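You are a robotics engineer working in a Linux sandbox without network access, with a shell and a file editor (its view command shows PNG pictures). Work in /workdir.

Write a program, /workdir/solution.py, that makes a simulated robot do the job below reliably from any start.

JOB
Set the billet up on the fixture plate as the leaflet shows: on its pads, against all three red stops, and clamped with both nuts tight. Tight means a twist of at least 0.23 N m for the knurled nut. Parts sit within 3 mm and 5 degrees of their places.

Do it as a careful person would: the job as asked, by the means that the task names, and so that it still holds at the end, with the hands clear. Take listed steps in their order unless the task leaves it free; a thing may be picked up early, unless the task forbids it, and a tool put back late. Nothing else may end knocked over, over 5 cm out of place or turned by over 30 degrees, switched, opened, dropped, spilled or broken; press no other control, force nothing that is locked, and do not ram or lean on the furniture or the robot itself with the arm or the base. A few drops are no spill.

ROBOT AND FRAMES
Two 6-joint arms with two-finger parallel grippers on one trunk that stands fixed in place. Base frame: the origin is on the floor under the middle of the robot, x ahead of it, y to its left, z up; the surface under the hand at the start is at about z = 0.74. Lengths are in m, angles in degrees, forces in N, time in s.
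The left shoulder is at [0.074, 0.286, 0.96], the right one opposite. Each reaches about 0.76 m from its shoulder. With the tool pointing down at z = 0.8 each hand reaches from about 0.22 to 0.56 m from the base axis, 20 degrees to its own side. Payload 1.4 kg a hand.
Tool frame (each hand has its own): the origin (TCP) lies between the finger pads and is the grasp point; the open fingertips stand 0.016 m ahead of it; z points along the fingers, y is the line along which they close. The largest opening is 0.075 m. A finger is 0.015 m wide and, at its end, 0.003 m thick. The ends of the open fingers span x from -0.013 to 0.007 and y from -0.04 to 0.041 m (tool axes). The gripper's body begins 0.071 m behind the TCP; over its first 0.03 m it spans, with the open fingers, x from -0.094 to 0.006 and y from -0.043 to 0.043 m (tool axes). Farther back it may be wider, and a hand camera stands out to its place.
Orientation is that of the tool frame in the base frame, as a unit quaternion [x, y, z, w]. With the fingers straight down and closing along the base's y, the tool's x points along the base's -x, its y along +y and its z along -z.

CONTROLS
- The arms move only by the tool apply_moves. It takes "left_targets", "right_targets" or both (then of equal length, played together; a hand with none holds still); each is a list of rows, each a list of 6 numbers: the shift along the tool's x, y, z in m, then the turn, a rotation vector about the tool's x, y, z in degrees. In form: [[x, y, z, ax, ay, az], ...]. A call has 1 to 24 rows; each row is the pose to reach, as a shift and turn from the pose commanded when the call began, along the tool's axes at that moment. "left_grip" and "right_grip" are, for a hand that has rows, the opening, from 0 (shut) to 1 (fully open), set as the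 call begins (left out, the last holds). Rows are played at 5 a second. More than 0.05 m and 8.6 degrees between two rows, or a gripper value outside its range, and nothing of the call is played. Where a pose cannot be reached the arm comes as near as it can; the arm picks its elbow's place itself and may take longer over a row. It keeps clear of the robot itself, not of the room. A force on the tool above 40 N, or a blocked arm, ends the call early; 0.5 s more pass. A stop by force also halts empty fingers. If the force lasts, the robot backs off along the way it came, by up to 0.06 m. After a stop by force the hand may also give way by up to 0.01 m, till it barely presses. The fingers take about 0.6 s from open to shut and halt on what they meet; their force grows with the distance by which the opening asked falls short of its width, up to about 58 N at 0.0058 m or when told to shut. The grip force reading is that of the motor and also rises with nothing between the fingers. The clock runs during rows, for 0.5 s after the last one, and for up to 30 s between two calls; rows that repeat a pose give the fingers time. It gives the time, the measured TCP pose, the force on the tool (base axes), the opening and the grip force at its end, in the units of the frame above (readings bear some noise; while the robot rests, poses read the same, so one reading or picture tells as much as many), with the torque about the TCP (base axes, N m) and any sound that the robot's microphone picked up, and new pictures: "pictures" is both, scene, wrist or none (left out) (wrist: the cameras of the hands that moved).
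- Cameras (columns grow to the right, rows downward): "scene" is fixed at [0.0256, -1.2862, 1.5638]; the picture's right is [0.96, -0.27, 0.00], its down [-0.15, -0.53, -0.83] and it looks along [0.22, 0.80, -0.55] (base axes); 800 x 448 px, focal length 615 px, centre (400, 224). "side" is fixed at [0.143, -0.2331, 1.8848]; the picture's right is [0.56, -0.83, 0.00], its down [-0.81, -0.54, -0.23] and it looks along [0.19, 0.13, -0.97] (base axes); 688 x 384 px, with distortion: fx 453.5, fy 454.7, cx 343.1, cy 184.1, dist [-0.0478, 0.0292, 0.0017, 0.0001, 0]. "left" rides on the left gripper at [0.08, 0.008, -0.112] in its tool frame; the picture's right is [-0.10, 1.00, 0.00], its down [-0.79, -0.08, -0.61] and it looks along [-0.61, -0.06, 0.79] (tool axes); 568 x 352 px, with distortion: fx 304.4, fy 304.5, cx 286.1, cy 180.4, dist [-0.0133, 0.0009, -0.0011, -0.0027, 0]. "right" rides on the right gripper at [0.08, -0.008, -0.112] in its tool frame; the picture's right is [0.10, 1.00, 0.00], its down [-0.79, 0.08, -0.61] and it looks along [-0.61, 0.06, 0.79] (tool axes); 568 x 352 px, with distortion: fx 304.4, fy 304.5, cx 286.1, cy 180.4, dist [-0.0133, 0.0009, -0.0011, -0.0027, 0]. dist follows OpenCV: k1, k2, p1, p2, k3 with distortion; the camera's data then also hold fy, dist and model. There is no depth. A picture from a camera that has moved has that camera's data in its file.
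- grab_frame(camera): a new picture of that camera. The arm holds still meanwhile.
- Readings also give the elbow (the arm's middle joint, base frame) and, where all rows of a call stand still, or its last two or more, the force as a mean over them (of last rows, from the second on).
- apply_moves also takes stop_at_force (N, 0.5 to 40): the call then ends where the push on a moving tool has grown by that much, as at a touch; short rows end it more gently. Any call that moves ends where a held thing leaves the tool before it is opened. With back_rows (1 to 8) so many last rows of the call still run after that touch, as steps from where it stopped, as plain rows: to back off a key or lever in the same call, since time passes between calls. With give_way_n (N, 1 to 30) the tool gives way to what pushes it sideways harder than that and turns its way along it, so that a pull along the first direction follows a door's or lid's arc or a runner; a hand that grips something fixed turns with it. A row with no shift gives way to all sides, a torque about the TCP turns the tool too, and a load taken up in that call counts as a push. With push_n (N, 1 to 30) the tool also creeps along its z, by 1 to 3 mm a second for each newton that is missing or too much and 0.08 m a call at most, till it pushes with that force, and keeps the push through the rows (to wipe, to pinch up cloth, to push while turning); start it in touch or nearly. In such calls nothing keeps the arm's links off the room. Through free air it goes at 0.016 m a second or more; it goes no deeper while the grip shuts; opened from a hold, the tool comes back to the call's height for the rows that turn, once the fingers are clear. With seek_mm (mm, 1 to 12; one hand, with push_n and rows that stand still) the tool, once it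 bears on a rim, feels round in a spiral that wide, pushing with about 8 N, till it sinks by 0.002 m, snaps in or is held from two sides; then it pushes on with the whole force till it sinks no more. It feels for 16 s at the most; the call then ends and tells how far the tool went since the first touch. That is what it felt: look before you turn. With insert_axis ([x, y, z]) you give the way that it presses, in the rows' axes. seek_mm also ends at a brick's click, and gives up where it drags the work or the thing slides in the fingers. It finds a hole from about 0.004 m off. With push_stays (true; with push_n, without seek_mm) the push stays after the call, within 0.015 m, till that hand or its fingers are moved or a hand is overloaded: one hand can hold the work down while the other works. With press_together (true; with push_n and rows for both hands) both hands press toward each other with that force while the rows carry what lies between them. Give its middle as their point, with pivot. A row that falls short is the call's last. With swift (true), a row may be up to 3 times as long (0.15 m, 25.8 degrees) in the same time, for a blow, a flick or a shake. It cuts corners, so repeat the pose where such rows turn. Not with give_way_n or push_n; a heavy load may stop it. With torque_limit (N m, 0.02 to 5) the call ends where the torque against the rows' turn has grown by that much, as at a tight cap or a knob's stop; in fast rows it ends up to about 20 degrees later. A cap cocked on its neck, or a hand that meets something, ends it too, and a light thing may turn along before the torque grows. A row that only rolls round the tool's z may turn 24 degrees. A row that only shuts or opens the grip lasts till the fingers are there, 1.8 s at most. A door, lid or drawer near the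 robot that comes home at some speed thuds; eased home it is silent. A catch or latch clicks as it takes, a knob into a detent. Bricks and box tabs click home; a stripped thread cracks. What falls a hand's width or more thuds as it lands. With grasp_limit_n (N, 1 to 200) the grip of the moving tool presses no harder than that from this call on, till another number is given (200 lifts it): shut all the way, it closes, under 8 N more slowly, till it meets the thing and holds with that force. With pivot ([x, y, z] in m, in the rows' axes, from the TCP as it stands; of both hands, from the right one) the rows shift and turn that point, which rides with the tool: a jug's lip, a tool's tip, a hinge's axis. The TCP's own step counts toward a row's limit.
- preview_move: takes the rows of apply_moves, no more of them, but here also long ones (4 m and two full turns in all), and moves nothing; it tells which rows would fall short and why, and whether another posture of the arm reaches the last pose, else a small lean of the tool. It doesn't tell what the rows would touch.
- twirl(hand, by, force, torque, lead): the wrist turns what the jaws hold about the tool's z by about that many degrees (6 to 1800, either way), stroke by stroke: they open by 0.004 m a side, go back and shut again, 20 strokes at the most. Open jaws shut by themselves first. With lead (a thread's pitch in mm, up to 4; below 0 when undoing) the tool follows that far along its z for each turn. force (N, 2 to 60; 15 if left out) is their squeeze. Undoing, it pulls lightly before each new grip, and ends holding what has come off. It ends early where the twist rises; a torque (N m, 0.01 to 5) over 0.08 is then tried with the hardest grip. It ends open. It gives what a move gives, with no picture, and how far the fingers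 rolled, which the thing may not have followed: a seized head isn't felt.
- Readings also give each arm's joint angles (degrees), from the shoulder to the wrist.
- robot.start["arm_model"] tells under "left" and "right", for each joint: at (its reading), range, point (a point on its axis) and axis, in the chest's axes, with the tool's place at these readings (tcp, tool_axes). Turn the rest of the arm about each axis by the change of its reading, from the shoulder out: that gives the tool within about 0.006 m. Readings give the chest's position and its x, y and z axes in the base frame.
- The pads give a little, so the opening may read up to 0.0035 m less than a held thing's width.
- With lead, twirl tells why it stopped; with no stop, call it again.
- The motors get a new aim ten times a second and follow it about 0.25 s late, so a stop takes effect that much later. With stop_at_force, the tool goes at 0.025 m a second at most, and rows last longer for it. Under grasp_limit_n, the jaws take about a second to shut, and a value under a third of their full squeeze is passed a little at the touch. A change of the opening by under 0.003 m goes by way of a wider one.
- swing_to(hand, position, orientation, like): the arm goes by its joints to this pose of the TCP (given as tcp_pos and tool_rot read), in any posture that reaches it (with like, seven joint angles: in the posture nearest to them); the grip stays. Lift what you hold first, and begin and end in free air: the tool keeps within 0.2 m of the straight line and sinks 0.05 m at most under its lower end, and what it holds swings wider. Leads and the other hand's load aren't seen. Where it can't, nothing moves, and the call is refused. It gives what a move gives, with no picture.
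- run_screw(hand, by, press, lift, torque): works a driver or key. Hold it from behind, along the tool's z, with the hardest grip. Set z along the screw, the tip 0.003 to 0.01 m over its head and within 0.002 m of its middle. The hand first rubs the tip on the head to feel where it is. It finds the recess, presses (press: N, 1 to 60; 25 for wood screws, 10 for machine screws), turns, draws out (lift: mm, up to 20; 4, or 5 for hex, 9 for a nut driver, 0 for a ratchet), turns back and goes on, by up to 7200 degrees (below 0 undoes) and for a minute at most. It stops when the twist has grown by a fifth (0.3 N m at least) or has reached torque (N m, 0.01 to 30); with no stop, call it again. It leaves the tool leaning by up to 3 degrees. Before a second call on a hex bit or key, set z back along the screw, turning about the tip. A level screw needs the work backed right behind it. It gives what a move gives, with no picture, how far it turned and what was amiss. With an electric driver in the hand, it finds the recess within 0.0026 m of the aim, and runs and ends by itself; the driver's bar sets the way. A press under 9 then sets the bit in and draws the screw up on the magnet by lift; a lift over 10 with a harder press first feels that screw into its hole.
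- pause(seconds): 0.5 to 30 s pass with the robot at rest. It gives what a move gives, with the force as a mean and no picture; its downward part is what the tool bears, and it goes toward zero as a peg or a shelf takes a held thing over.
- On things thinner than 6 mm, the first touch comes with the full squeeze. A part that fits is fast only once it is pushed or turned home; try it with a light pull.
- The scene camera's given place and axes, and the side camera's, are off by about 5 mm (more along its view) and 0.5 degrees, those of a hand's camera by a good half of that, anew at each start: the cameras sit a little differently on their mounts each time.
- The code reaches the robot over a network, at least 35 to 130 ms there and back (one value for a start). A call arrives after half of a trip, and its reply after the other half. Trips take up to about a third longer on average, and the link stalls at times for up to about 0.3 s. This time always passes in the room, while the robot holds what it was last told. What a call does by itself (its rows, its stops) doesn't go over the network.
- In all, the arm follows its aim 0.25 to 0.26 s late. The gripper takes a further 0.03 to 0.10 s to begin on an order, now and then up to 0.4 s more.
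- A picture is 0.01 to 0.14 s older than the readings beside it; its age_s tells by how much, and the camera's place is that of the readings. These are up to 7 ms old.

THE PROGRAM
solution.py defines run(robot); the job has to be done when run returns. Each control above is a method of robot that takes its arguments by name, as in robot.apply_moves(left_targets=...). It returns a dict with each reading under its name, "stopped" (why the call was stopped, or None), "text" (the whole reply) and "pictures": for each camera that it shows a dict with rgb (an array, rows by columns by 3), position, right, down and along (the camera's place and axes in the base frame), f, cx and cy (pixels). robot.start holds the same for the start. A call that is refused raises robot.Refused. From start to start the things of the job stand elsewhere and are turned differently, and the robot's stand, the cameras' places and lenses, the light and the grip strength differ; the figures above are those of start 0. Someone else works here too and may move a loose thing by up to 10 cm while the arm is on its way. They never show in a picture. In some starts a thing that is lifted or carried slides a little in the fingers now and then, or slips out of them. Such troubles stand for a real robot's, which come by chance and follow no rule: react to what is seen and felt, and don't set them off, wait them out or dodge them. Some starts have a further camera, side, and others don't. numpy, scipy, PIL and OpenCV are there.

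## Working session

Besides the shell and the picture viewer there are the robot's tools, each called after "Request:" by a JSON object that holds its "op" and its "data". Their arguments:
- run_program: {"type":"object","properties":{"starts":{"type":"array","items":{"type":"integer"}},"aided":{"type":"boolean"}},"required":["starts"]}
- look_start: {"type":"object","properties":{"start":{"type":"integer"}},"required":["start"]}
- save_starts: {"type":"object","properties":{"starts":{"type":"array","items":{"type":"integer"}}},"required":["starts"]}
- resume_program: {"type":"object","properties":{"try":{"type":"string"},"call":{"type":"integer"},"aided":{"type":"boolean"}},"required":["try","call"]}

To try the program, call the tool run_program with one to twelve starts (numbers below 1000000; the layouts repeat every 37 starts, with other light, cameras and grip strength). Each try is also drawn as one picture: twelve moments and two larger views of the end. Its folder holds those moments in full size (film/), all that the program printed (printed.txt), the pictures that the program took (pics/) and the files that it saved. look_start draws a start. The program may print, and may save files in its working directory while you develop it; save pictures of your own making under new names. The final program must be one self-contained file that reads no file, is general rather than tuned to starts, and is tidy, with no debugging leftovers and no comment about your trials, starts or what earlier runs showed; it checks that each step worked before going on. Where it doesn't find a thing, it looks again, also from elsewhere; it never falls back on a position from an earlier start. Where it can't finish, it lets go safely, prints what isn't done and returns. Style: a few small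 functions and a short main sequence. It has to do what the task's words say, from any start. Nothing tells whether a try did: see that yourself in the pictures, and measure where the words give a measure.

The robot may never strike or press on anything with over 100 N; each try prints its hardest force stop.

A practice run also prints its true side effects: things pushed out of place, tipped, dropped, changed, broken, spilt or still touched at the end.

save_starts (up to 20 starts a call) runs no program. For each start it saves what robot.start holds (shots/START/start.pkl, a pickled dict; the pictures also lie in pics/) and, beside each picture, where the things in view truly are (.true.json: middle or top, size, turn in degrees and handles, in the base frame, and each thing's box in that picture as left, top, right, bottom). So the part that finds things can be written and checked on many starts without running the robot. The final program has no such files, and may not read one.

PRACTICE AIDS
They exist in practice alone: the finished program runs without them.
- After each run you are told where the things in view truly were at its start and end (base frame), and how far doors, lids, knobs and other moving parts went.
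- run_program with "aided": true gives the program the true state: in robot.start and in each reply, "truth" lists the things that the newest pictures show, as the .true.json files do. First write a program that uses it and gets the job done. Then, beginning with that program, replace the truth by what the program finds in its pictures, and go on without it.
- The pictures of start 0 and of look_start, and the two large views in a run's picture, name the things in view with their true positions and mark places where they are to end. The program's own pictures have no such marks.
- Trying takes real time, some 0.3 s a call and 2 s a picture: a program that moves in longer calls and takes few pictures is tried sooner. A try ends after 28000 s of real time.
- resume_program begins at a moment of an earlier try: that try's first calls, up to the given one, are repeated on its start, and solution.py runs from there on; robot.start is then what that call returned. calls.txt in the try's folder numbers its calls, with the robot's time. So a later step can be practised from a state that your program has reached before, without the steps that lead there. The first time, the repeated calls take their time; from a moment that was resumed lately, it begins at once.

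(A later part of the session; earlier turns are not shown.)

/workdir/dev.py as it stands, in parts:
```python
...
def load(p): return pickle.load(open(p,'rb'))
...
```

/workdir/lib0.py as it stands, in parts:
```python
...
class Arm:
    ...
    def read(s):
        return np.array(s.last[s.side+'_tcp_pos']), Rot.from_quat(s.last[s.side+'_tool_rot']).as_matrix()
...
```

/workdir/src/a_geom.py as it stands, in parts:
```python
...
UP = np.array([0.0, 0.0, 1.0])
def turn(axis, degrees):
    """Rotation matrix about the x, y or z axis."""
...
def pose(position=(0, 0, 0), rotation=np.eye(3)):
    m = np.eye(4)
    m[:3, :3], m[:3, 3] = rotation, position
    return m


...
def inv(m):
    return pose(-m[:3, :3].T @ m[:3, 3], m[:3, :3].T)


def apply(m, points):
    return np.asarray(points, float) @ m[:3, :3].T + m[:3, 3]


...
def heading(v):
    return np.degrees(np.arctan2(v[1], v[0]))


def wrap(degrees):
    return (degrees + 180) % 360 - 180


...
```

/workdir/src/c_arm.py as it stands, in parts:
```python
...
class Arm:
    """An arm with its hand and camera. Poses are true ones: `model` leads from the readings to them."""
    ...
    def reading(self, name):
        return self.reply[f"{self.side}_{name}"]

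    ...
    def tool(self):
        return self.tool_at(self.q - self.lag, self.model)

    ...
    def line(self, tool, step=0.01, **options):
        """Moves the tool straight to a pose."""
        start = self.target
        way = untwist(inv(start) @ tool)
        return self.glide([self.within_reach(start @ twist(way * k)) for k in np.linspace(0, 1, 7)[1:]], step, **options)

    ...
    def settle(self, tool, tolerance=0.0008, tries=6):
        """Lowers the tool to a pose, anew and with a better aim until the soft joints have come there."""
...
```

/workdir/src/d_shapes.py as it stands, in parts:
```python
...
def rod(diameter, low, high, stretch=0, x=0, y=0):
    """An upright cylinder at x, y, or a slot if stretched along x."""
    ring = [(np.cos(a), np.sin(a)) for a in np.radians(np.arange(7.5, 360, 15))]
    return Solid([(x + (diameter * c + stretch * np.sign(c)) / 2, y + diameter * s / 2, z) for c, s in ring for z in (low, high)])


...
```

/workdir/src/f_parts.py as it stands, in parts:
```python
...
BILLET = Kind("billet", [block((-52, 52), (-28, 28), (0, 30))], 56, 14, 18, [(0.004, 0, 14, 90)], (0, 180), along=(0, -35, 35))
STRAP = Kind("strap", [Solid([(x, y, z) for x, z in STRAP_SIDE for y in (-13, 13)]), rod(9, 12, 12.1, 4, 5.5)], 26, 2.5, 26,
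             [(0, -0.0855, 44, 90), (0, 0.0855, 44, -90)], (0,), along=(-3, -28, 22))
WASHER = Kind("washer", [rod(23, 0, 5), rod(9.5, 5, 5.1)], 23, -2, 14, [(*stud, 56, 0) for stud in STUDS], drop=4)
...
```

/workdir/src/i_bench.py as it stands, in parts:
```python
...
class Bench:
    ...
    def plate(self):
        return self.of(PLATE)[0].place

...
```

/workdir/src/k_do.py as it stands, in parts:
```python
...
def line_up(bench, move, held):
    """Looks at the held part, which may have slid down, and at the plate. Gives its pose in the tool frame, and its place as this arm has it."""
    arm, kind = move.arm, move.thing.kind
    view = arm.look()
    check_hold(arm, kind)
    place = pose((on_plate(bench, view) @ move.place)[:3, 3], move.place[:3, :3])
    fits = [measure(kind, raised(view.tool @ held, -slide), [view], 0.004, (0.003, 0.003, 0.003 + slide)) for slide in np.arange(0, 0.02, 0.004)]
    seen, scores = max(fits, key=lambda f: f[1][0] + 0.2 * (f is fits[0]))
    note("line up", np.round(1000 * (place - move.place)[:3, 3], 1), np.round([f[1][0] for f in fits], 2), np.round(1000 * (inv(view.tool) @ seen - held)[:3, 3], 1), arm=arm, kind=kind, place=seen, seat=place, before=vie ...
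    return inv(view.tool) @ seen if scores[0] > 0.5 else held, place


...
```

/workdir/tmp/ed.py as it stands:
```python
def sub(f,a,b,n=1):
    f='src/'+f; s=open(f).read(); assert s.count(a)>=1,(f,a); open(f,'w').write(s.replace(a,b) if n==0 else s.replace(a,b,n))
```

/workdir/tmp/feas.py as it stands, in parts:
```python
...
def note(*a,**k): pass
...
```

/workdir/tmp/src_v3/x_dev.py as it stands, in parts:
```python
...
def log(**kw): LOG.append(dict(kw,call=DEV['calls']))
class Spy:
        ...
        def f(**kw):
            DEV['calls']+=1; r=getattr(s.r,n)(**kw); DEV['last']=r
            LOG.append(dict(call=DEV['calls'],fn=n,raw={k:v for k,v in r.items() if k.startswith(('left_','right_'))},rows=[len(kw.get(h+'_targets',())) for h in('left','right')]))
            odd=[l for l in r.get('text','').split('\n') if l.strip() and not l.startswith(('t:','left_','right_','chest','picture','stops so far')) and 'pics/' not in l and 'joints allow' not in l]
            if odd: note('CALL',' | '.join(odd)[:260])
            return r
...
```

```bash
cd /workdir && cat > tmp/gap.py <<'E'
exec(open('lg.py').read())
np.set_printoptions(precision=1)
import os
def gaps(last):
    b=last['flat billet'][0]; c=np.array(b['centre']); R=turn('z',(b['yaw']%180)-90)
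    out=[]
    for s in sorted(last['stop pin'],key=lambda s:s['centre'][1]):
        p=(np.array(s['centre'])-c)@R*1000
        out.append(max(p[0]-28,p[1]-52)-8)
    return np.array(out),[s['tilt'] for s in sorted(last['stop pin'],key=lambda s:s['centre'][1])],b['yaw']%180
G=[]
for d in sorted(glob.glob('runs/0[2-9]*')):
    if d<FROM or not os.path.exists(d+'/log.pkl') or 'done' not in open(d+'/printed.txt').read(): continue
    L=load(d+'/log.pkl'); last={}; first=None
    for l in L:
        t=l.get('truth')
        if 'plan heel' in l.get('line','') and first is None and 'flat billet' in last: first=gaps(last)
        if not t: continue
        for nm in set(x['name'] for x in t):
            xs=[x for x in t if x['name']==nm]
            if len(xs)>={'flat billet':1,'rest pad':3,'stop pin':3}.get(nm,2): last[nm]=xs
    if 'stop pin' in last: print(d[5:],first,gaps(last)); G.append(gaps(last)[0])
print(np.mean(G,0),np.std(G,0))
E
(echo "FROM='runs/024'"; cat tmp/gap.py) | python -
```

```text
024_start0 (array([-0.3, -0.3, -0.1]), [0, 4, 4], 89.0) (array([-0.3, -0.3, -0.1]), [0, 4, 4], 89.0)
024_start20 (array([ 0.7, -0.3, -0.1]), [1, 4, 4], 89.0) (array([-0.3, -0.3, -0.1]), [0, 3, 3], 89.0)
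024_start4 (array([-0., -0.,  0.]), [3, 4, 4], 90.0) (array([-0.3, -0.3, -0.1]), [0, 3, 4], 89.0)
024_start9 (array([-0.3, -0.3, -0.1]), [0, 4, 4], 89.0) (array([-0.3, -0.3, -0.1]), [0, 3, 4], 89.0)
025_start13 (array([-0., -0.,  0.]), [2, 4, 4], 90.0) (array([-1., -0.,  0.]), [1, 2, 3], 90.0)
025_start14 (array([ 1.4,  0.3, -0.2]), [0, 1, 4], 88.0) (array([ 1.4,  0.3, -0.2]), [0, 2, 4], 88.0)
025_start17 (array([-0.3, -0.3, -0.1]), [0, 4, 4], 89.0) (array([-0.3, -0.3, -0.1]), [0, 4, 3], 89.0)
025_start5 (array([-0.3, -0.3, -0.1]), [0, 3, 4], 89.0) (array([ 0.7,  0.7, -0.1]), [0, 2, 4], 89.0)
026_start2 (array([ 0.4, -0.7, -0.2]), [0, 3, 4], 88.0) (array([ 1.4,  0.3, -0.2]), [0, 2, 3], 88.0)
026_start27 (array([ 0.4, -0.7, -0.2]), [0, 4, 4], 88.0) (array([ 0.4, -0.7, -0.2]), [0, 5, 3], 88.0)
026_start31 (array([-0.3, -0.3, -0.1]), [0, 4, 4], 89.0) (array([ 0., -1., -1.]), [2, 0, 1], 90.0)
026_start33 (array([ 0.,  0., -1.]), [3, 4, 4], 90.0) (array([-0.5, -0.4,  0.1]), [5, 0, 4], 92.0)
026_start35 (array([-0.3, -0.3, -0.1]), [0, 2, 3], 89.0) (array([ 0.7, -0.3, -0.1]), [0, 1, 3], 89.0)
027_start1 (array([-0.3, -0.3, -0.1]), [0, 2, 3], 89.0) (array([ 0.7,  0.7, -1.1]), [0, 1, 5], 89.0)
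027_start10 (array([ 0.7, -0.3, -0.1]), [1, 4, 4], 89.0) (array([ 0.7, -0.3, -0.1]), [1, 2, 4], 89.0)
027_start26 (array([0., 0., 0.]), [4, 4, 3], 90.0) (array([0., 0., 0.]), [4, 3, 4], 90.0)
027_start3 (array([-0.3, -0.3, -0.1]), [1, 4, 4], 89.0) (array([ 0.7,  0.7, -0.1]), [0, 2, 4], 89.0)
027_start8 (array([ 0.7, -0.3, -0.1]), [2, 4, 3], 89.0) (array([-0.3, -0.3, -0.1]), [0, 2, 3], 89.0)
029_start23 None (array([ 0.7, -0.3, -0.1]), [2, 4, 4], 89.0)
030_start12 (array([-1., -1., -1.]), [0, 1, 1], 90.0) (array([0.3, 0.3, 0.1]), [2, 0, 0], 91.0)
030_start15 (array([-0.3, -0.3, -0.1]), [0, 4, 4], 89.0) (array([ 0.7,  0.7, -0.1]), [0, 2, 4], 89.0)
030_start16 (array([-0., -0.,  0.]), [2, 3, 4], 90.0) (array([-1., -0.,  0.]), [1, 2, 3], 90.0)
030_start18 (array([-0.3, -0.3, -0.1]), [1, 4, 4], 89.0) (array([-0.3, -0.3, -0.1]), [0, 4, 4], 89.0)
030_start19 (array([-0.3, -0.3, -0.1]), [1, 4, 4], 89.0) (array([-0.3, -0.3, -0.1]), [0, 3, 4], 89.0)
030_start28 (array([-0.3, -0.3, -0.1]), [0, 4, 4], 89.0) (array([-0.3, -0.3, -0.1]), [0, 2, 4], 89.0)
030_start7 (array([ 0.7, -0.3, -0.1]), [2, 4, 4], 89.0) (array([-0.3, -0.3, -0.1]), [0, 4, 4], 89.0)
031_start11 (array([ 0.7, -0.3, -0.1]), [1, 4, 4], 89.0) (array([-0.3, -0.3, -0.1]), [0, 3, 4], 89.0)
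031_start21 (array([ 0.7, -0.3, -0.1]), [2, 4, 4], 89.0) (array([ 0.7, -0.3, -0.1]), [2, 4, 4], 89.0)
031_start22 (array([-0.3, -0.3, -1.1]), [0, 4, 1], 89.0) (array([-0.3, -0.4, -0.1]), [0, 3, 0], 89.0)
031_start24 (array([0., 0., 0.]), [3, 4, 2], 90.0) (array([ 0.7, -0.3, -0.1]), [1, 3, 3], 89.0)
031_start25 (array([ 0.7, -0.3, -0.1]), [2, 4, 3], 89.0) (array([ 0.7, -0.3, -0.1]), [2, 3, 2], 89.0)
031_start29 (array([-0.3, -0.3, -0.1]), [0, 4, 4], 89.0) (array([-0.3, -0.3, -0.1]), [0, 3, 3], 89.0)
031_start30 (array([-0., -0.,  0.]), [3, 4, 4], 90.0) (array([-1., -0.,  0.]), [1, 3, 4], 90.0)
031_start32 (array([-0., -0.,  0.]), [2, 4, 2], 90.0) (array([-0.3, -0.3, -0.1]), [0, 4, 2], 89.0)
[ 0.1 -0.2 -0.1] [0.6 0.4 0.2]
```

```bash
cd /workdir && cat > tmp/x.py <<'E'
exec(open('lg.py').read())
import os
for d in sorted(glob.glob('runs/03*')):
    if not os.path.exists(d+'/log.pkl'): continue
    L=[l for l in load(d+'/log.pkl') if 'line' in l]
    for l in L:
        w=l['line'].split()
        if w[1]=='plan' and w[2]=='billet': print(d[5:],l['line'])
        if w[1]=='billet' and l.get('now'):
            b=[x for x in l['now'] if x['name']=='flat billet']
            print('   ',l['line'][:70].ljust(70),[s['tilt'] for s in sorted([x for x in l['now'] if x['name']=='stop pin'],key=lambda s:s['centre'][1])],[(x['yaw']%180,x['tilt'],x['centre'][2]) for x in b], round(heading(l['tool'][:3,1])%180,1))
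E
python - < tmp/x.py
```

```text
030_start12 288 plan billet right (50, 0, 0) 4.5 12.2 direct
    317 billet low [-3.8 -5.9  1.6] [ 2.  0. -4.]                          [0, 0, 0] [(91.0, 1, 0.794)] 0.5
    318 billet [3.  2.6 3.2] [-7. -9.  5.]                                 [5, 5, 6] [(90.0, 6, 0.796)] 179.6
    319 billet [1.9 4.8 1.7] [ -8. -13.  10.]                              [5, 6, 7] [(90.0, 6, 0.796)] 179.9
    320 billet [1.2 3.9 0.4] [ 0. -4.  5.]                                 [5, 5, 6] [(90.0, 4, 0.794)] 0.1
030_start15 322 plan billet right (25, 0, 0) 1.9 4.2 direct
    349 billet low [-5.6 -6.5  1. ] [ 1. -1. -4.]                          [0, 0, 0] [(90.0, 0, 0.794)] 179.2
    350 billet [1.8 2.9 1.3] [-7. -7.  2.]                                 [2, 5, 5] [(89.0, 4, 0.796)] 178.1
    351 billet [1.9 3.1 0.1] [-6. -6. 10.]                                 [2, 5, 5] [(89.0, 4, 0.796)] 178.0
    352 billet [ 0.1  3.  -1.8] [ 0. -2.  7.]                              [1, 5, 5] [(89.0, 1, 0.793)] 178.5
030_start16 274 plan billet right (0, 0, 0) 0.7 3.1 direct
    300 billet low [-6.8 -4.8 -0. ] [-2. -0. -3.]                          [0, 0, 0] [(90.0, 0, 0.795)] 180.0
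    301 billet [2.2 3.7 1.2] [-7. -7.  1.]                                 [3, 4, 5] [(90.0, 5, 0.796)] 179.6
    302 billet [2.3 3.8 0.6] [-3. -3.  5.]                                 [3, 4, 5] [(90.0, 5, 0.796)] 179.6
    303 billet [ 1.4  2.9 -1.6] [0. 1. 3.]                                 [3, 3, 4] [(90.0, 1, 0.793)] 179.7
030_start18 275 plan billet right (20, 0, 0) 0.9 2.8 direct
    299 billet low [-4.9 -5.   3.1] [ 1.  1. -5.]                          [0, 0, 0] [(90.0, 1, 0.795)] 179.0
    300 billet [2.3 1.8 3.5] [-4. -6.  1.]                                 [3, 5, 5] [(90.0, 4, 0.796)] 178.9
    301 billet [2.3 1.8 2.7] [-5. -6.  6.]                                 [3, 5, 5] [(89.0, 4, 0.795)] 178.9
    302 billet [1.  1.2 0.4] [-0. -1.  4.]                                 [2, 4, 5] [(89.0, 1, 0.793)] 179.0
030_start19 288 plan billet right (20, 0, 0) 0.8 2.8 direct
    313 billet low [-5.8 -6.3  0.9] [ 3.  1. -4.]                          [0, 0, 0] [(90.0, 0, 0.795)] 179.8
    314 billet [2.4 4.1 0.9] [-6. -5.  1.]                                 [3, 5, 5] [(89.0, 4, 0.796)] 179.0
    315 billet [2.4 4.4 0.3] [-4. -5.  8.]                                 [3, 5, 5] [(89.0, 4, 0.796)] 178.8
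    316 billet [ 1.2  4.4 -1.9] [-0. -2.  6.]                              [2, 5, 5] [(89.0, 1, 0.793)] 179.1
030_start28 308 plan billet right (40, 0, -35) 18.0 29.2 [[0.4, -0.22, 0.74], [0.0, 0.0, 1.0]]
030_start28 332 plan billet right (25, 0, 0) 1.3 3.7 direct
    356 billet low [-3.8 -6.   3.5] [ 0. -0. -2.]                          [0, 0, 0] [(90.0, 1, 0.794)] 0.5
    357 billet [4.1 1.7 3.6] [-3. -5.  1.]                                 [2, 4, 5] [(89.0, 2, 0.794)] 179.8
    358 billet [3.6 1.5 2.4] [-3. -4.  4.]                                 [2, 5, 5] [(89.0, 2, 0.794)] 179.6
    359 billet [2.6 0.8 2.1] [3. 0. 2.]                                    [1, 4, 5] [(89.0, 0, 0.793)] 179.6
030_start6 287 plan billet left (15, 0, 0) 0.5 2.0 direct
    311 billet low [-6.2 -4.7  2.4] [ 0. -1. -4.]                          [0, 0, 0] [(90.0, 0, 0.796)] 0.4
    312 billet [3.7 3.1 1.1] [-2. -4.  0.]                                 [3, 5, 5] [(90.0, 3, 0.795)] 179.9
    313 billet [3.9 2.9 0.2] [-2. -4.  5.]                                 [3, 5, 5] [(89.0, 3, 0.795)] 179.9
    314 billet [ 3.2  1.6 -1.3] [-1.  0.  1.]                              [3, 4, 4] [(90.0, 1, 0.793)] 0.2
030_start7 286 plan billet right (5, 0, 0) 0.5 3.0 direct
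    308 billet low [-6.7 -5.1  0.7] [ 0.  0. -4.]                          [0, 0, 0] [(90.0, 0, 0.795)] 179.7
    309 billet [2.4 3.4 0.8] [-4. -6.  1.]                                 [3, 5, 4] [(89.0, 5, 0.796)] 178.8
    310 billet [ 2.3  3.3 -0.1] [-4. -4.  9.]                              [3, 5, 5] [(89.0, 5, 0.796)] 178.8
    311 billet [ 1.2  2.1 -2.5] [-1. -0.  7.]                              [3, 5, 4] [(89.0, 1, 0.793)] 179.1
031_start11 279 plan billet right (30, 0, 0) 2.5 5.3 direct
    302 billet low [-5.9 -6.2  2.9] [-2. -2. -4.]                          [0, 0, 0] [(90.0, 0, 0.795)] 179.8
    303 billet [2.9 2.8 3.5] [-6. -7.  0.]                                 [4, 5, 5] [(90.0, 5, 0.796)] 179.0
    304 billet [2.9 2.8 2.5] [-5. -6.  5.]                                 [4, 5, 5] [(90.0, 5, 0.796)] 179.0
    305 billet [0.9 3.4 0.2] [-3. -4.  3.]                                 [4, 5, 5] [(90.0, 1, 0.793)] 179.4
031_start21 331 plan billet right (20, 0, 0) 0.8 2.8 direct
    357 billet low [-5.7 -5.4  2.1] [ 1. -1. -2.]                          [0, 0, 0] [(90.0, 1, 0.795)] 179.4
    358 billet [3.  1.9 2.2] [-4. -5.  2.]                                 [2, 5, 5] [(89.0, 4, 0.795)] 178.7
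    359 billet [2.8 1.9 1.4] [-6. -7.  7.]                                 [2, 5, 5] [(89.0, 4, 0.795)] 178.4
    360 billet [1.9 1.2 0. ] [ 0. -0.  5.]                                 [2, 5, 5] [(89.0, 1, 0.793)] 178.6
031_start22 286 plan billet left (35, 0, 0) 2.1 6.5 direct
    313 billet low [-6.4 -3.5  0.4] [ 0.  0. -4.]                          [0, 0, 0] [(90.0, 1, 0.794)] 179.9
    314 billet [2.7 1.3 1.6] [-3. -1. -2.]                                 [0, 4, 5] [(88.0, 3, 0.796)] 178.0
    315 billet [2.9 1.7 0.9] [-4. -2.  2.]                                 [0, 4, 5] [(88.0, 3, 0.795)] 178.0
    316 billet [ 2.5 -1.1 -1.3] [-1.  0.  2.]                              [0, 5, 2] [(89.0, 0, 0.793)] 179.0
031_start24 286 plan billet left (25, 0, 0) 1.8 5.3 direct
031_start24 317 plan billet left (25, 0, 0) 1.3 4.8 direct
    341 billet low [-5.6 -4.8  0.7] [ 0. -1. -4.]                          [0, 0, 0] [(90.0, 0, 0.794)] 180.0
    342 billet [3.7 3.1 2.4] [-5. -1. -3.]                                 [2, 4, 5] [(89.0, 4, 0.796)] 178.9
    343 billet [3.8 3.  1.3] [-3. -2.  3.]                                 [2, 5, 5] [(89.0, 4, 0.796)] 178.9
    344 billet [ 3.   1.4 -0.5] [-0. -1.  3.]                              [4, 5, 2] [(90.0, 1, 0.794)] 179.5
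031_start25 285 plan billet left (20, 0, 0) 1.6 3.5 direct
    310 billet low [-6.1 -4.4  2. ] [-0. -0. -4.]                          [0, 0, 0] [(90.0, 0, 0.793)] 0.4
    311 billet [3.2 4.6 3.4] [-4. -1.  0.]                                 [2, 5, 5] [(89.0, 4, 0.796)] 179.7
    312 billet [3.2 4.5 2.5] [-3. -2.  5.]                                 [2, 5, 5] [(89.0, 4, 0.796)] 179.7
    313 billet [2.7 2.6 1. ] [-1. -0.  2.]                                 [3, 5, 3] [(89.0, 1, 0.794)] 0.3
031_start29 334 plan billet right (25, 0, 0) 6.7 9.1 direct
    362 billet low [-5.2 -6.   3.2] [ 0.  1. -4.]                          [0, 0, 0] [(91.0, 0, 0.794)] 176.8
    363 billet [3.1 1.3 3.7] [-5. -5.  0.]                                 [3, 5, 5] [(90.0, 4, 0.796)] 175.9
    364 billet [2.8 1.  2.2] [-2. -6.  4.]                                 [3, 5, 5] [(89.0, 3, 0.795)] 175.9
    365 billet [1.9 0.8 0.9] [ 2. -0.  3.]                                 [0, 5, 5] [(89.0, 0, 0.793)] 176.1
031_start30 358 plan billet left (10, 0, 0) 0.5 3.1 direct
    382 billet low [-5.8 -5.1  1.8] [ 0. -0. -4.]                          [0, 0, 0] [(90.0, 0, 0.796)] 1.3
    383 billet [3.5 4.1 1.8] [-4. -2. -1.]                                 [3, 4, 5] [(90.0, 4, 0.796)] 0.9
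    384 billet [3.5 4.2 0.6] [-4. -2.  4.]                                 [4, 5, 5] [(90.0, 4, 0.796)] 0.9
    385 billet [ 3.2  2.9 -1. ] [-0. -0. -0.]                              [4, 4, 4] [(90.0, 1, 0.794)] 1.2
031_start32 281 plan billet right (5, 0, 0) 0.5 3.1 direct
    305 billet low [-6.2 -5.4  1.5] [ 0.  0. -5.]                          [0, 0, 0] [(90.0, 1, 0.795)] 179.7
    306 billet [2.3 3.6 2.6] [-3. -3. -0.]                                 [3, 5, 3] [(89.0, 5, 0.796)] 178.6
    307 billet [2.4 3.6 1.4] [-5. -3.  8.]                                 [3, 5, 3] [(89.0, 5, 0.796)] 178.6
    308 billet [ 1.7  2.3 -0.5] [-1.  0.  4.]                              [3, 5, 2] [(90.0, 1, 0.794)] 179.1
```

```bash
cd /workdir && cat > tmp/lean.py <<'E'
exec(open('lg.py').read())
import os
for d in sorted(glob.glob('runs/0[2-9]*')):
    if d<FROM or not os.path.exists(d+'/log.pkl') or 'done' not in open(d+'/printed.txt').read(): continue
    L=load(d+'/log.pkl'); prev=None; on=False; ph=[]; out=[]
    for l in L:
        w=l.get('line','x x').split()
        if w[1]=='billet' and w[2]!='low': on=True; prev=None; out=[]; ph=[]; continue
        if w[1]=='plan': ph.append(w[2])
        if w[1] in('insert','thread','tighten'): ph.append(w[1][:3]+(w[2][0] if w[1]=='tighten' else ''))
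        t=l.get('truth')
        if not t or not on: continue
        s=sorted([x for x in t if x['name']=='stop pin'],key=lambda s:s['centre'][1])
        if len(s)==3:
            k=''.join(str(x['tilt']) for x in s)
            if k!=prev: out.append('/'.join(ph[-2:])+':'+k); prev=k
    print(d[5:],' '.join(out))
E
(echo "FROM='runs/024'"; cat tmp/lean.py) | python -
```

```text
024_start0 :044 washer/ins:034 thr/tigr:054 thr/tigr:044
024_start20 :144 thr/tigr:024 thr/tigl:033
024_start4 :344 thr/tigr:024 thr/tigl:034
024_start9 :044 thr/tigr:034
025_start13 :244 washer/ins:234 thr/tigr:124 thr/tigl:123
025_start14 :014 thr/tigr:024
025_start17 :044 thr/tigr:033 thr/tigr:043
025_start5 :034 thr/tigl:024
026_start2 :034 thr/tigr:024 thr/tigl:023
026_start27 :044 thr/tigr:053
026_start31 :044 thr/tigr:002 thr/tigl:202 tigl/tigr:201
026_start33 :344 washer/ins:244 thr/tigr:304 thr/tigl:504
026_start35 :023 thr/tigr:003 thr/tigl:013
027_start1 :023 washer/ins:022 thr/tigr:002 thr/tigr:015
027_start10 :144 thr/tigr:124 thr/tigl:134 tigl/tigr:124
027_start26 :443 thr/tigr:434
027_start3 :144 washer/ins:044 thr/tigr:024
027_start8 :243 washer/ins:242 washer/ins:142 thr/tigr:023
029_start23 
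030_start12 :011 washer/ins:001 thr/tigr:000 thr/tigl:200
030_start15 :044 thr/tigr:034 thr/tigr:024
030_start16 :234 strap/ins:134 thr/tigr:024 thr/tigr:023 tigr/tigr:123
030_start18 :144 washer/ins:034 thr/tigl:044
030_start19 :144 washer/ins:034
030_start28 :044 thr/tigr:024
030_start7 :244 strap/ins:144 thr/tigr:054 thr/tigr:044
031_start11 :144 thr/tigr:034
031_start21 :244 thr/tigr:234 thr/tigr:244
031_start22 :041 thr/tigl:030
031_start24 :342 washer/ins:242 thr/tigr:133
031_start25 :243 thr/tigr:242 thr/tigl:232
031_start29 :044 thr/tigr:023 thr/tigl:033
031_start30 :344 washer/ins:244 washer/ins:234 thr/tigr:134
031_start32 :242 washer/ins:142 thr/tigr:032 thr/tigr:142 tigr/tigr:042
```

```bash
cd /workdir && python - <<'E'
exec(open('tmp/ed.py').read())
sub('k_do.py','key=lambda f: f[1][0] + 0.2 * (f is fits[0]))','key=lambda f: f[1][0] * (1.3 if f is fits[0] else 1))')
sub('f_parts.py','rod(9, 12, 12.1, 4, 5.5)','rod(9, 12, 12.1, 4, 5)')
sub('f_parts.py','[(0, -0.0855, 44, 90), (0, 0.0855, 44, -90)]','[(0, -0.085, 44, 90), (0, 0.085, 44, -90)]')
E
cat > tmp/r2.py <<'E'
_set_billet=set_billet
def tilts(arm):
    T=arm.reply.get('truth') or []
    return ''.join(str(s['tilt']) for s in sorted([x for x in T if x['name']=='stop pin'],key=lambda s:s['centre'][1])),[(x['yaw']%180,x['tilt'],x['centre'][2]) for x in T if x['name']=='flat billet']
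def set_billet(bench, move, held):
    arm, toward = move.arm, bench.plate[:3, :3] @ [1, 1, 0]
    h, place = line_up(bench, move, held)
    for yaw,top,down in ((0,.02,-.008),(2,.012,-.008),(2,.02,-.016)):
        at = lambda press, height: pose(press * toward + height * UP) @ place @ pose(rotation=turn('z',yaw)) @ inv(h)
        arm.settle(at(-0.006, BILLET.entry + 0.006), 0.002, 3)
        arm.settle(at(-0.005, 0.0015), 0.002, 3)
        for press,height in [(top,-.002),(top,down),(.005,down)]+[(p,down) for p in np.arange(.002,-.0125,-.0015)]:
            arm.line(at(press,height),.003)
            m=arm.tool@h; low=apply(m,[0,0,0])-place[:3,3]
            note('EXP',yaw,round(press*1e3,1),round(height*1e3),np.round(1000*low,2),round(wrap(heading(m[:3,0])-heading(place[:3,0])),1),np.round(arm.reading('contact_force')),*tilts(arm),arm=arm)
        arm.line(at(-0.006, BILLET.entry + 0.012),.005)
    _set_billet(bench,move,held)
_stroke=Arm.grip
def grip(self,opening,**k):
    _stroke(self,opening,**k)
    t=tilts(self)
    if t[0]!=DEV.get('tilts') and len(t[0])==3: DEV['tilts']=t[0]; note('LEAN',*t)
Arm.grip=grip
E
cat tmp/r1.py >> tmp/r2.py; python mk.py tmp/r2.py
```

```text
(no output)
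```

Request:
{"op": "run_program", "data": {"starts": [6,34,36,23,43,39,65,64], "aided": true}}

```text
start 6: the program ran to its end; ended at 1673 s after 875 calls; force stops 4, the hardest at 55 N; side effects: none; picture: runs/032_start6/film.png
truly, at the start (base frame, m): rest pad middle [0.461, 0.247, 0.753], turned -91.0 degrees; rest pad middle [0.186, 0.227, 0.753], turned -68.0 degrees; rest pad middle [0.184, 0.112, 0.753], turned -124.0 degrees; stop pin middle [0.51, 0.333, 0.762], turned 90.0 degrees; stop pin middle [0.446, 0.183, 0.762], turned 37.0 degrees; stop pin middle [0.351, 0.111, 0.762], turned 119.0 degrees; heel pillar middle [0.526, 0.181, 0.769], turned -12.0 degrees; heel pillar middle [0.207, 0.344, 0.769], turned 154.0 degrees; flat billet middle [0.475, 0.105, 0.755], turned -13.0 degrees; strap clamp middle [0.222, -0.176, 0.746], turned -80.0 degrees; clamp washer middle [0.459, -0.325, 0.76], turned -70.0 degrees; strap clamp middle [0.261, -0.296, 0.746], turned 101.0 degrees; clamp washer middle [0.478, -0.377, 0.76], turned -70.0 degrees; knurled nut middle [0.45, -0.074, 0.75], turned -146.0 degrees; knurled nut middle [0.355, -0.409, 0.75], turned 15.0 degrees; locator rack middle [0.34, 0.24, 0.75], turned -90.0 degrees
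truly, at the end (base frame, m): rest pad middle [0.34, -0.01, 0.765], turned -136.0 degrees; rest pad middle [0.3, -0.01, 0.765], turned 172.0 degrees; rest pad middle [0.32, -0.09, 0.765], turned -92.0 degrees; stop pin middle [0.361, -0.03, 0.774], turned 45.0 degrees; stop pin middle [0.361, -0.09, 0.774], turned 42.0 degrees; stop pin middle [0.32, 0.011, 0.774], turned 171.0 degrees; heel pillar middle [0.32, -0.17, 0.78], turned -71.0 degrees; heel pillar middle [0.32, 0.07, 0.78], turned 79.0 degrees; flat billet middle [0.325, -0.048, 0.793], turned -90.0 degrees; strap clamp middle [0.342, -0.135, 0.801], turned -94.0 degrees; clamp washer middle [0.459, -0.325, 0.76], turned -70.0 degrees; strap clamp middle [0.319, -0.136, 0.814], turned -90.0 degrees; clamp washer middle [0.478, -0.377, 0.76], turned -70.0 degrees; knurled nut middle [0.45, -0.074, 0.75], turned -146.0 degrees; knurled nut middle [0.355, -0.409, 0.75], turned 15.0 degrees; calculator middle [0.83, 0.55, 0.75], turned -108.0 degrees
a strap is not in its place
875 1386 262

start 34: the program ran to its end; ended at 1857 s after 875 calls; force stops 0; side effects: none; picture: runs/032_start34/film.png
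truly, at the start (base frame, m): rest pad middle [0.424, 0.426, 0.753], turned 78.0 degrees; rest pad middle [0.349, 0.287, 0.761], turned -88.0 degrees; rest pad middle [0.35, 0.237, 0.761], turned -88.0 degrees; stop pin middle [0.617, 0.208, 0.762], turned 101.0 degrees; stop pin middle [0.254, 0.097, 0.762], turned 173.0 degrees; stop pin middle [0.276, 0.178, 0.762], turned -9.0 degrees; heel pillar middle [0.535, 0.191, 0.769], turned 87.0 degrees; heel pillar middle [0.49, 0.167, 0.769], turned 51.0 degrees; flat billet middle [0.509, 0.016, 0.755], turned -32.0 degrees; strap clamp middle [0.292, -0.36, 0.746], turned 59.0 degrees; clamp washer middle [0.571, -0.167, 0.76], turned -124.0 degrees; strap clamp middle [0.343, -0.242, 0.746], turned -75.0 degrees; clamp washer middle [0.54, -0.214, 0.76], turned -124.0 degrees; knurled nut middle [0.467, -0.277, 0.75], turned 177.0 degrees; knurled nut middle [0.441, -0.357, 0.75], turned 36.0 degrees; locator rack middle [0.399, 0.288, 0.75], turned -88.0 degrees
truly, at the end (base frame, m): rest pad middle [0.35, 0.04, 0.764], turned -27.0 degrees; stop pin middle [0.41, -0.04, 0.774], turned 74.0 degrees; stop pin middle [0.37, 0.061, 0.774], turned -154.0 degrees; stop pin middle [0.411, 0.02, 0.774], turned -10.0 degrees; heel pillar middle [0.37, -0.12, 0.779], turned 26.0 degrees; heel pillar middle [0.37, 0.12, 0.779], turned 81.0 degrees; flat billet middle [0.375, 0.001, 0.793], turned -91.0 degrees; strap clamp middle [0.371, 0.083, 0.814], turned 89.0 degrees; clamp washer middle [0.37, 0.08, 0.822], turned -97.0 degrees; strap clamp middle [0.37, -0.087, 0.814], turned -89.0 degrees; clamp washer middle [0.369, -0.08, 0.822], turned -85.0 degrees; knurled nut middle [0.37, 0.08, 0.835], turned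 -128.0 degrees; knurled nut middle [0.37, -0.08, 0.835], turned 81.0 degrees; locator rack middle [0.399, 0.288, 0.75], turned -88.0 degrees
done
875 1461 149

start 36: the program ran to its end; ended at 1959 s after 901 calls; force stops 0; side effects: none; picture: runs/032_start36/film.png
truly, at the start (base frame, m): rest pad middle [0.53, 0.321, 0.753], turned 146.0 degrees; rest pad middle [0.39, 0.19, 0.761], turned -90.0 degrees; rest pad middle [0.39, 0.14, 0.761], turned -90.0 degrees; stop pin middle [0.542, -0.029, 0.762], turned 17.0 degrees; stop pin middle [0.311, 0.187, 0.762], turned -90.0 degrees; stop pin middle [0.61, 0.171, 0.762], turned 89.0 degrees; heel pillar middle [0.289, -0.105, 0.769], turned 136.0 degrees; heel pillar middle [0.282, 0.13, 0.769], turned 3.0 degrees; flat billet middle [0.583, 0.084, 0.755], turned -167.0 degrees; strap clamp middle [0.315, -0.328, 0.746], turned -84.0 degrees; clamp washer middle [0.529, -0.409, 0.76], turned -110.0 degrees; strap clamp middle [0.367, -0.4, 0.746], turned -90.0 degrees; clamp washer middle [0.51, -0.462, 0.76], turned -110.0 degrees; knurled nut middle [0.631, -0.148, 0.75], turned 117.0 degrees; knurled nut middle [0.473, -0.328, 0.75], turned 61.0 degrees; locator rack middle [0.44, 0.19, 0.75], turned -90.0 degrees
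truly, at the end (base frame, m): rest pad middle [0.44, -0.06, 0.764], turned 101.0 degrees; rest pad middle [0.4, -0.06, 0.764], turned -164.0 degrees; rest pad middle [0.42, -0.14, 0.764], turned -75.0 degrees; stop pin middle [0.46, -0.14, 0.774], turned 17.0 degrees; stop pin middle [0.42, -0.039, 0.774], turned -173.0 degrees; stop pin middle [0.461, -0.08, 0.774], turned 63.0 degrees; heel pillar middle [0.42, -0.22, 0.779], turned 46.0 degrees; heel pillar middle [0.42, 0.02, 0.78], turned 3.0 degrees; flat billet middle [0.425, -0.099, 0.793], turned 89.0 degrees; strap clamp middle [0.419, -0.187, 0.814], turned -90.0 degrees; clamp washer middle [0.42, -0.02, 0.822], turned -51.0 degrees; strap clamp middle [0.42, -0.015, 0.814], turned 91.0 degrees; clamp washer middle [0.419, -0.18, 0.822], turned -80.0 degrees; knurled nut middle [0.42, -0.02, 0.835], turned -169.0 degrees; knurled nut middle [0.42, -0.18, 0.835], turned 90.0 degrees; washer stand middle [0.516, -0.435, 0.751], turned -109.0 degrees
done
901 1494 142

start 23: the program ran to its end; ended at 2043 s after 944 calls; force stops 0; side effects: none; picture: runs/032_start23/film.png
truly, at the start (base frame, m): rest pad middle [0.43, 0.289, 0.753], turned 137.0 degrees; rest pad middle [0.399, 0.236, 0.753], turned -58.0 degrees; rest pad middle [0.381, 0.184, 0.753], turned 17.0 degrees; stop pin middle [0.401, 0.119, 0.762], turned 83.0 degrees; stop pin middle [0.425, -0.161, 0.762], turned 2.0 degrees; stop pin middle [0.502, 0.08, 0.762], turned -156.0 degrees; heel pillar middle [0.762, 0.086, 0.769], turned 72.0 degrees; heel pillar middle [0.387, -0.104, 0.769], turned -116.0 degrees; flat billet middle [0.651, -0.076, 0.755], turned -53.0 degrees; strap clamp middle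 [0.521, -0.439, 0.746], turned 145.0 degrees; clamp washer middle [0.664, -0.236, 0.76], turned -109.0 degrees; strap clamp middle [0.416, -0.381, 0.746], turned 115.0 degrees; clamp washer middle [0.645, -0.289, 0.76], turned -109.0 degrees; knurled nut middle [0.53, -0.281, 0.75], turned 162.0 degrees; knurled nut middle [0.515, -0.358, 0.75], turned -31.0 degrees; locator rack middle [0.54, 0.19, 0.75], turned -90.0 degrees
truly, at the end (base frame, m): rest pad middle [0.52, -0.14, 0.764], turned 93.0 degrees; rest pad middle [0.54, -0.06, 0.764], turned -89.0 degrees; rest pad middle [0.5, -0.06, 0.764], turned 2.0 degrees; stop pin middle [0.52, -0.039, 0.774], turned 134.0 degrees; stop pin middle [0.56, -0.14, 0.774], turned 2.0 degrees; stop pin middle [0.561, -0.08, 0.774], turned -172.0 degrees; heel pillar middle [0.52, 0.02, 0.78], turned 37.0 degrees; heel pillar middle [0.52, -0.22, 0.78], turned 169.0 degrees; flat billet middle [0.525, -0.099, 0.793], turned 89.0 degrees; strap clamp middle [0.52, -0.183, 0.814], turned -89.0 degrees; clamp washer middle [0.519, -0.18, 0.822], turned -111.0 degrees; strap clamp middle [0.521, -0.014, 0.814], turned 91.0 degrees; clamp washer middle [0.52, -0.02, 0.822], turned -78.0 degrees; knurled nut middle [0.52, -0.18, 0.835], turned -66.0 degrees; knurled nut middle [0.52, -0.02, 0.835], turned 11.0 degrees
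done
944 1564 159

start 43: the program ran to its end; ended at 2349 s after 1197 calls; force stops 0; side effects: none; picture: runs/032_start43/film.png
truly, at the start (base frame, m): rest pad middle [0.461, 0.247, 0.753], turned -91.0 degrees; rest pad middle [0.186, 0.227, 0.753], turned -68.0 degrees; rest pad middle [0.184, 0.112, 0.753], turned -124.0 degrees; stop pin middle [0.51, 0.333, 0.762], turned 90.0 degrees; stop pin middle [0.446, 0.183, 0.762], turned 37.0 degrees; stop pin middle [0.351, 0.111, 0.762], turned 119.0 degrees; heel pillar middle [0.526, 0.181, 0.769], turned -12.0 degrees; heel pillar middle [0.207, 0.344, 0.769], turned 154.0 degrees; flat billet middle [0.475, 0.105, 0.755], turned -13.0 degrees; strap clamp middle [0.222, -0.176, 0.746], turned -80.0 degrees; clamp washer middle [0.459, -0.324, 0.76], turned -70.0 degrees; strap clamp middle [0.261, -0.296, 0.746], turned 101.0 degrees; clamp washer middle [0.479, -0.377, 0.76], turned -70.0 degrees; knurled nut middle [0.45, -0.074, 0.75], turned -146.0 degrees; knurled nut middle [0.355, -0.409, 0.75], turned 15.0 degrees; locator rack middle [0.34, 0.24, 0.75], turned -90.0 degrees
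truly, at the end (base frame, m): rest pad middle [0.34, -0.01, 0.765], turned -137.0 degrees; rest pad middle [0.32, -0.09, 0.765], turned -8.0 degrees; rest pad middle [0.3, -0.01, 0.765], turned 117.0 degrees; stop pin middle [0.361, -0.03, 0.774], turned 45.0 degrees; stop pin middle [0.36, -0.09, 0.774], turned 41.0 degrees; stop pin middle [0.32, 0.011, 0.774], turned 153.0 degrees; heel pillar middle [0.32, -0.17, 0.78], turned -73.0 degrees; heel pillar middle [0.32, 0.07, 0.78], turned 81.0 degrees; flat billet middle [0.325, -0.048, 0.793], turned -91.0 degrees; strap clamp middle [0.277, -0.14, 0.777], turned -98.0 degrees; clamp washer middle [0.459, -0.324, 0.76], turned -70.0 degrees; strap clamp middle [0.319, -0.134, 0.814], turned -90.0 degrees; clamp washer middle [0.479, -0.377, 0.76], turned -70.0 degrees; knurled nut middle [0.45, -0.074, 0.75], turned -146.0 degrees; knurled nut middle [0.355, -0.409, 0.75], turned 15.0 degrees; calculator middle [0.83, 0.55, 0.75], turned -108.0 degrees
a strap is not in its place
1197 1826 363

start 39: the program ran to its end; ended at 2070 s after 958 calls; force stops 0; side effects: none; picture: runs/032_start39/film.png
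truly, at the start (base frame, m): rest pad middle [0.39, 0.355, 0.753], turned 75.0 degrees; rest pad middle [0.449, 0.186, 0.76], turned -13.0 degrees; rest pad middle [0.426, 0.116, 0.753], turned 58.0 degrees; stop pin middle [0.366, 0.14, 0.762], turned 38.0 degrees; stop pin middle [0.371, 0.061, 0.762], turned -113.0 degrees; stop pin middle [0.663, 0.061, 0.762], turned 68.0 degrees; heel pillar middle [0.614, 0.066, 0.769], turned -94.0 degrees; heel pillar middle [0.378, 0.248, 0.769], turned 55.0 degrees; flat billet middle [0.605, -0.152, 0.755], turned 111.0 degrees; strap clamp middle [0.356, -0.319, 0.746], turned -112.0 degrees; clamp washer middle [0.579, -0.289, 0.76], turned -119.0 degrees; strap clamp middle [0.428, -0.456, 0.746], turned -21.0 degrees; clamp washer middle [0.552, -0.338, 0.76], turned -119.0 degrees; knurled nut middle [0.429, -0.337, 0.75], turned -11.0 degrees; knurled nut middle [0.707, -0.367, 0.75], turned 22.0 degrees; locator rack middle [0.503, 0.261, 0.75], turned -73.0 degrees
truly, at the end (base frame, m): rest pad middle [0.45, -0.01, 0.764], turned -30.0 degrees; rest pad middle [0.49, -0.01, 0.764], turned -42.0 degrees; rest pad middle [0.47, -0.09, 0.764], turned 46.0 degrees; stop pin middle [0.511, -0.03, 0.774], turned 9.0 degrees; stop pin middle [0.47, 0.011, 0.774], turned -64.0 degrees; stop pin middle [0.51, -0.09, 0.774], turned 64.0 degrees; heel pillar middle [0.47, 0.07, 0.779], turned -139.0 degrees; heel pillar middle [0.47, -0.17, 0.779], turned 41.0 degrees; flat billet middle [0.475, -0.049, 0.793], turned -91.0 degrees; strap clamp middle [0.47, -0.136, 0.814], turned -90.0 degrees; clamp washer middle [0.47, 0.029, 0.822], turned -75.0 degrees; strap clamp middle [0.471, 0.035, 0.814], turned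 90.0 degrees; clamp washer middle [0.469, -0.13, 0.822], turned -104.0 degrees; knurled nut middle [0.47, -0.13, 0.835], turned 19.0 degrees; knurled nut middle [0.47, 0.03, 0.835], turned 50.0 degrees; locator rack middle [0.503, 0.261, 0.75], turned -73.0 degrees
done
958 1560 140

start 65: the program ran to its end; ended at 2140 s after 974 calls; force stops 0; side effects: none; picture: runs/032_start65/film.png
truly, at the start (base frame, m): rest pad middle [0.526, 0.267, 0.753], turned -166.0 degrees; rest pad middle [0.571, 0.215, 0.76], turned 104.0 degrees; rest pad middle [0.505, 0.177, 0.753], turned 37.0 degrees; stop pin middle [0.458, 0.39, 0.762], turned -151.0 degrees; stop pin middle [0.406, 0.045, 0.762], turned -36.0 degrees; stop pin middle [0.424, 0.204, 0.762], turned -78.0 degrees; heel pillar middle [0.468, 0.206, 0.769], turned -4.0 degrees; heel pillar middle [0.436, 0.105, 0.769], turned -177.0 degrees; flat billet middle [0.674, -0.026, 0.755], turned 78.0 degrees; strap clamp middle [0.384, -0.335, 0.746], turned 115.0 degrees; clamp washer middle [0.697, -0.302, 0.76], turned -126.0 degrees; strap clamp middle [0.506, -0.383, 0.746], turned -57.0 degrees; clamp washer middle [0.664, -0.347, 0.76], turned -126.0 degrees; knurled nut middle [0.516, -0.275, 0.75], turned -136.0 degrees; knurled nut middle [0.627, -0.431, 0.75], turned 112.0 degrees
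truly, at the end (base frame, m): rest pad middle [0.5, -0.01, 0.764], turned -135.0 degrees; rest pad middle [0.52, -0.09, 0.764], turned 45.0 degrees; rest pad middle [0.54, -0.01, 0.764], turned -22.0 degrees; stop pin middle [0.52, 0.011, 0.774], turned 98.0 degrees; stop pin middle [0.56, -0.09, 0.774], turned -63.0 degrees; stop pin middle [0.561, -0.03, 0.774], turned -99.0 degrees; heel pillar middle [0.52, 0.07, 0.78], turned 86.0 degrees; heel pillar middle [0.52, -0.17, 0.78], turned -145.0 degrees; flat billet middle [0.524, -0.049, 0.793], turned 89.0 degrees; strap clamp middle [0.52, -0.135, 0.814], turned -89.0 degrees; clamp washer middle [0.52, 0.03, 0.822], turned -99.0 degrees; strap clamp middle [0.52, 0.035, 0.814], turned 89.0 degrees; clamp washer middle [0.519, -0.13, 0.822], turned -110.0 degrees; knurled nut middle [0.52, -0.13, 0.835], turned -84.0 degrees; knurled nut middle [0.52, 0.03, 0.835], turned 157.0 degrees
done
974 1624 154

start 64: the program ran to its end; ended at 1994 s after 907 calls; force stops 0; side effects: none; picture: runs/032_start64/film.png
truly, at the start (base frame, m): rest pad middle [0.338, 0.185, 0.753], turned 68.0 degrees; rest pad middle [0.44, 0.19, 0.761], turned -90.0 degrees; rest pad middle [0.327, 0.114, 0.753], turned -1.0 degrees; stop pin middle [0.471, 0.3, 0.762], turned -108.0 degrees; stop pin middle [0.366, 0.107, 0.762], turned -30.0 degrees; stop pin middle [0.699, -0.148, 0.762], turned 55.0 degrees; heel pillar middle [0.717, 0.109, 0.769], turned -80.0 degrees; heel pillar middle [0.535, 0.097, 0.769], turned 24.0 degrees; flat billet middle [0.618, -0.137, 0.755], turned -59.0 degrees; strap clamp middle [0.427, -0.379, 0.746], turned 15.0 degrees; clamp washer middle [0.659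, -0.241, 0.76], turned -94.0 degrees; strap clamp middle [0.528, -0.506, 0.746], turned -165.0 degrees; clamp washer middle [0.654, -0.297, 0.76], turned -94.0 degrees; knurled nut middle [0.341, -0.312, 0.75], turned -32.0 degrees; knurled nut middle [0.581, -0.37, 0.75], turned -8.0 degrees; locator rack middle [0.49, 0.19, 0.75], turned -90.0 degrees
truly, at the end (base frame, m): rest pad middle [0.49, -0.06, 0.764], turned 111.0 degrees; rest pad middle [0.45, -0.06, 0.764], turned 105.0 degrees; rest pad middle [0.47, -0.14, 0.764], turned -75.0 degrees; stop pin middle [0.51, -0.08, 0.774], turned -153.0 degrees; stop pin middle [0.47, -0.039, 0.774], turned 17.0 degrees; stop pin middle [0.51, -0.14, 0.774], turned 10.0 degrees; heel pillar middle [0.47, -0.22, 0.779], turned -58.0 degrees; heel pillar middle [0.47, 0.02, 0.779], turned -51.0 degrees; flat billet middle [0.473, -0.099, 0.793], turned 88.0 degrees; strap clamp middle [0.471, -0.017, 0.814], turned 90.0 degrees; clamp washer middle [0.47, -0.02, 0.822], turned -66.0 degrees; strap clamp middle [0.47, -0.187, 0.814], turned -89.0 degrees; clamp washer middle [0.469, -0.18, 0.822], turned -80.0 degrees; knurled nut middle [0.47, -0.18, 0.835], turned -14.0 degrees; knurled nut middle [0.47, -0.02, 0.835], turned 42.0 degrees; locator rack middle [0.49, 0.19, 0.75], turned -90.0 degrees
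done
907 1527 149
```

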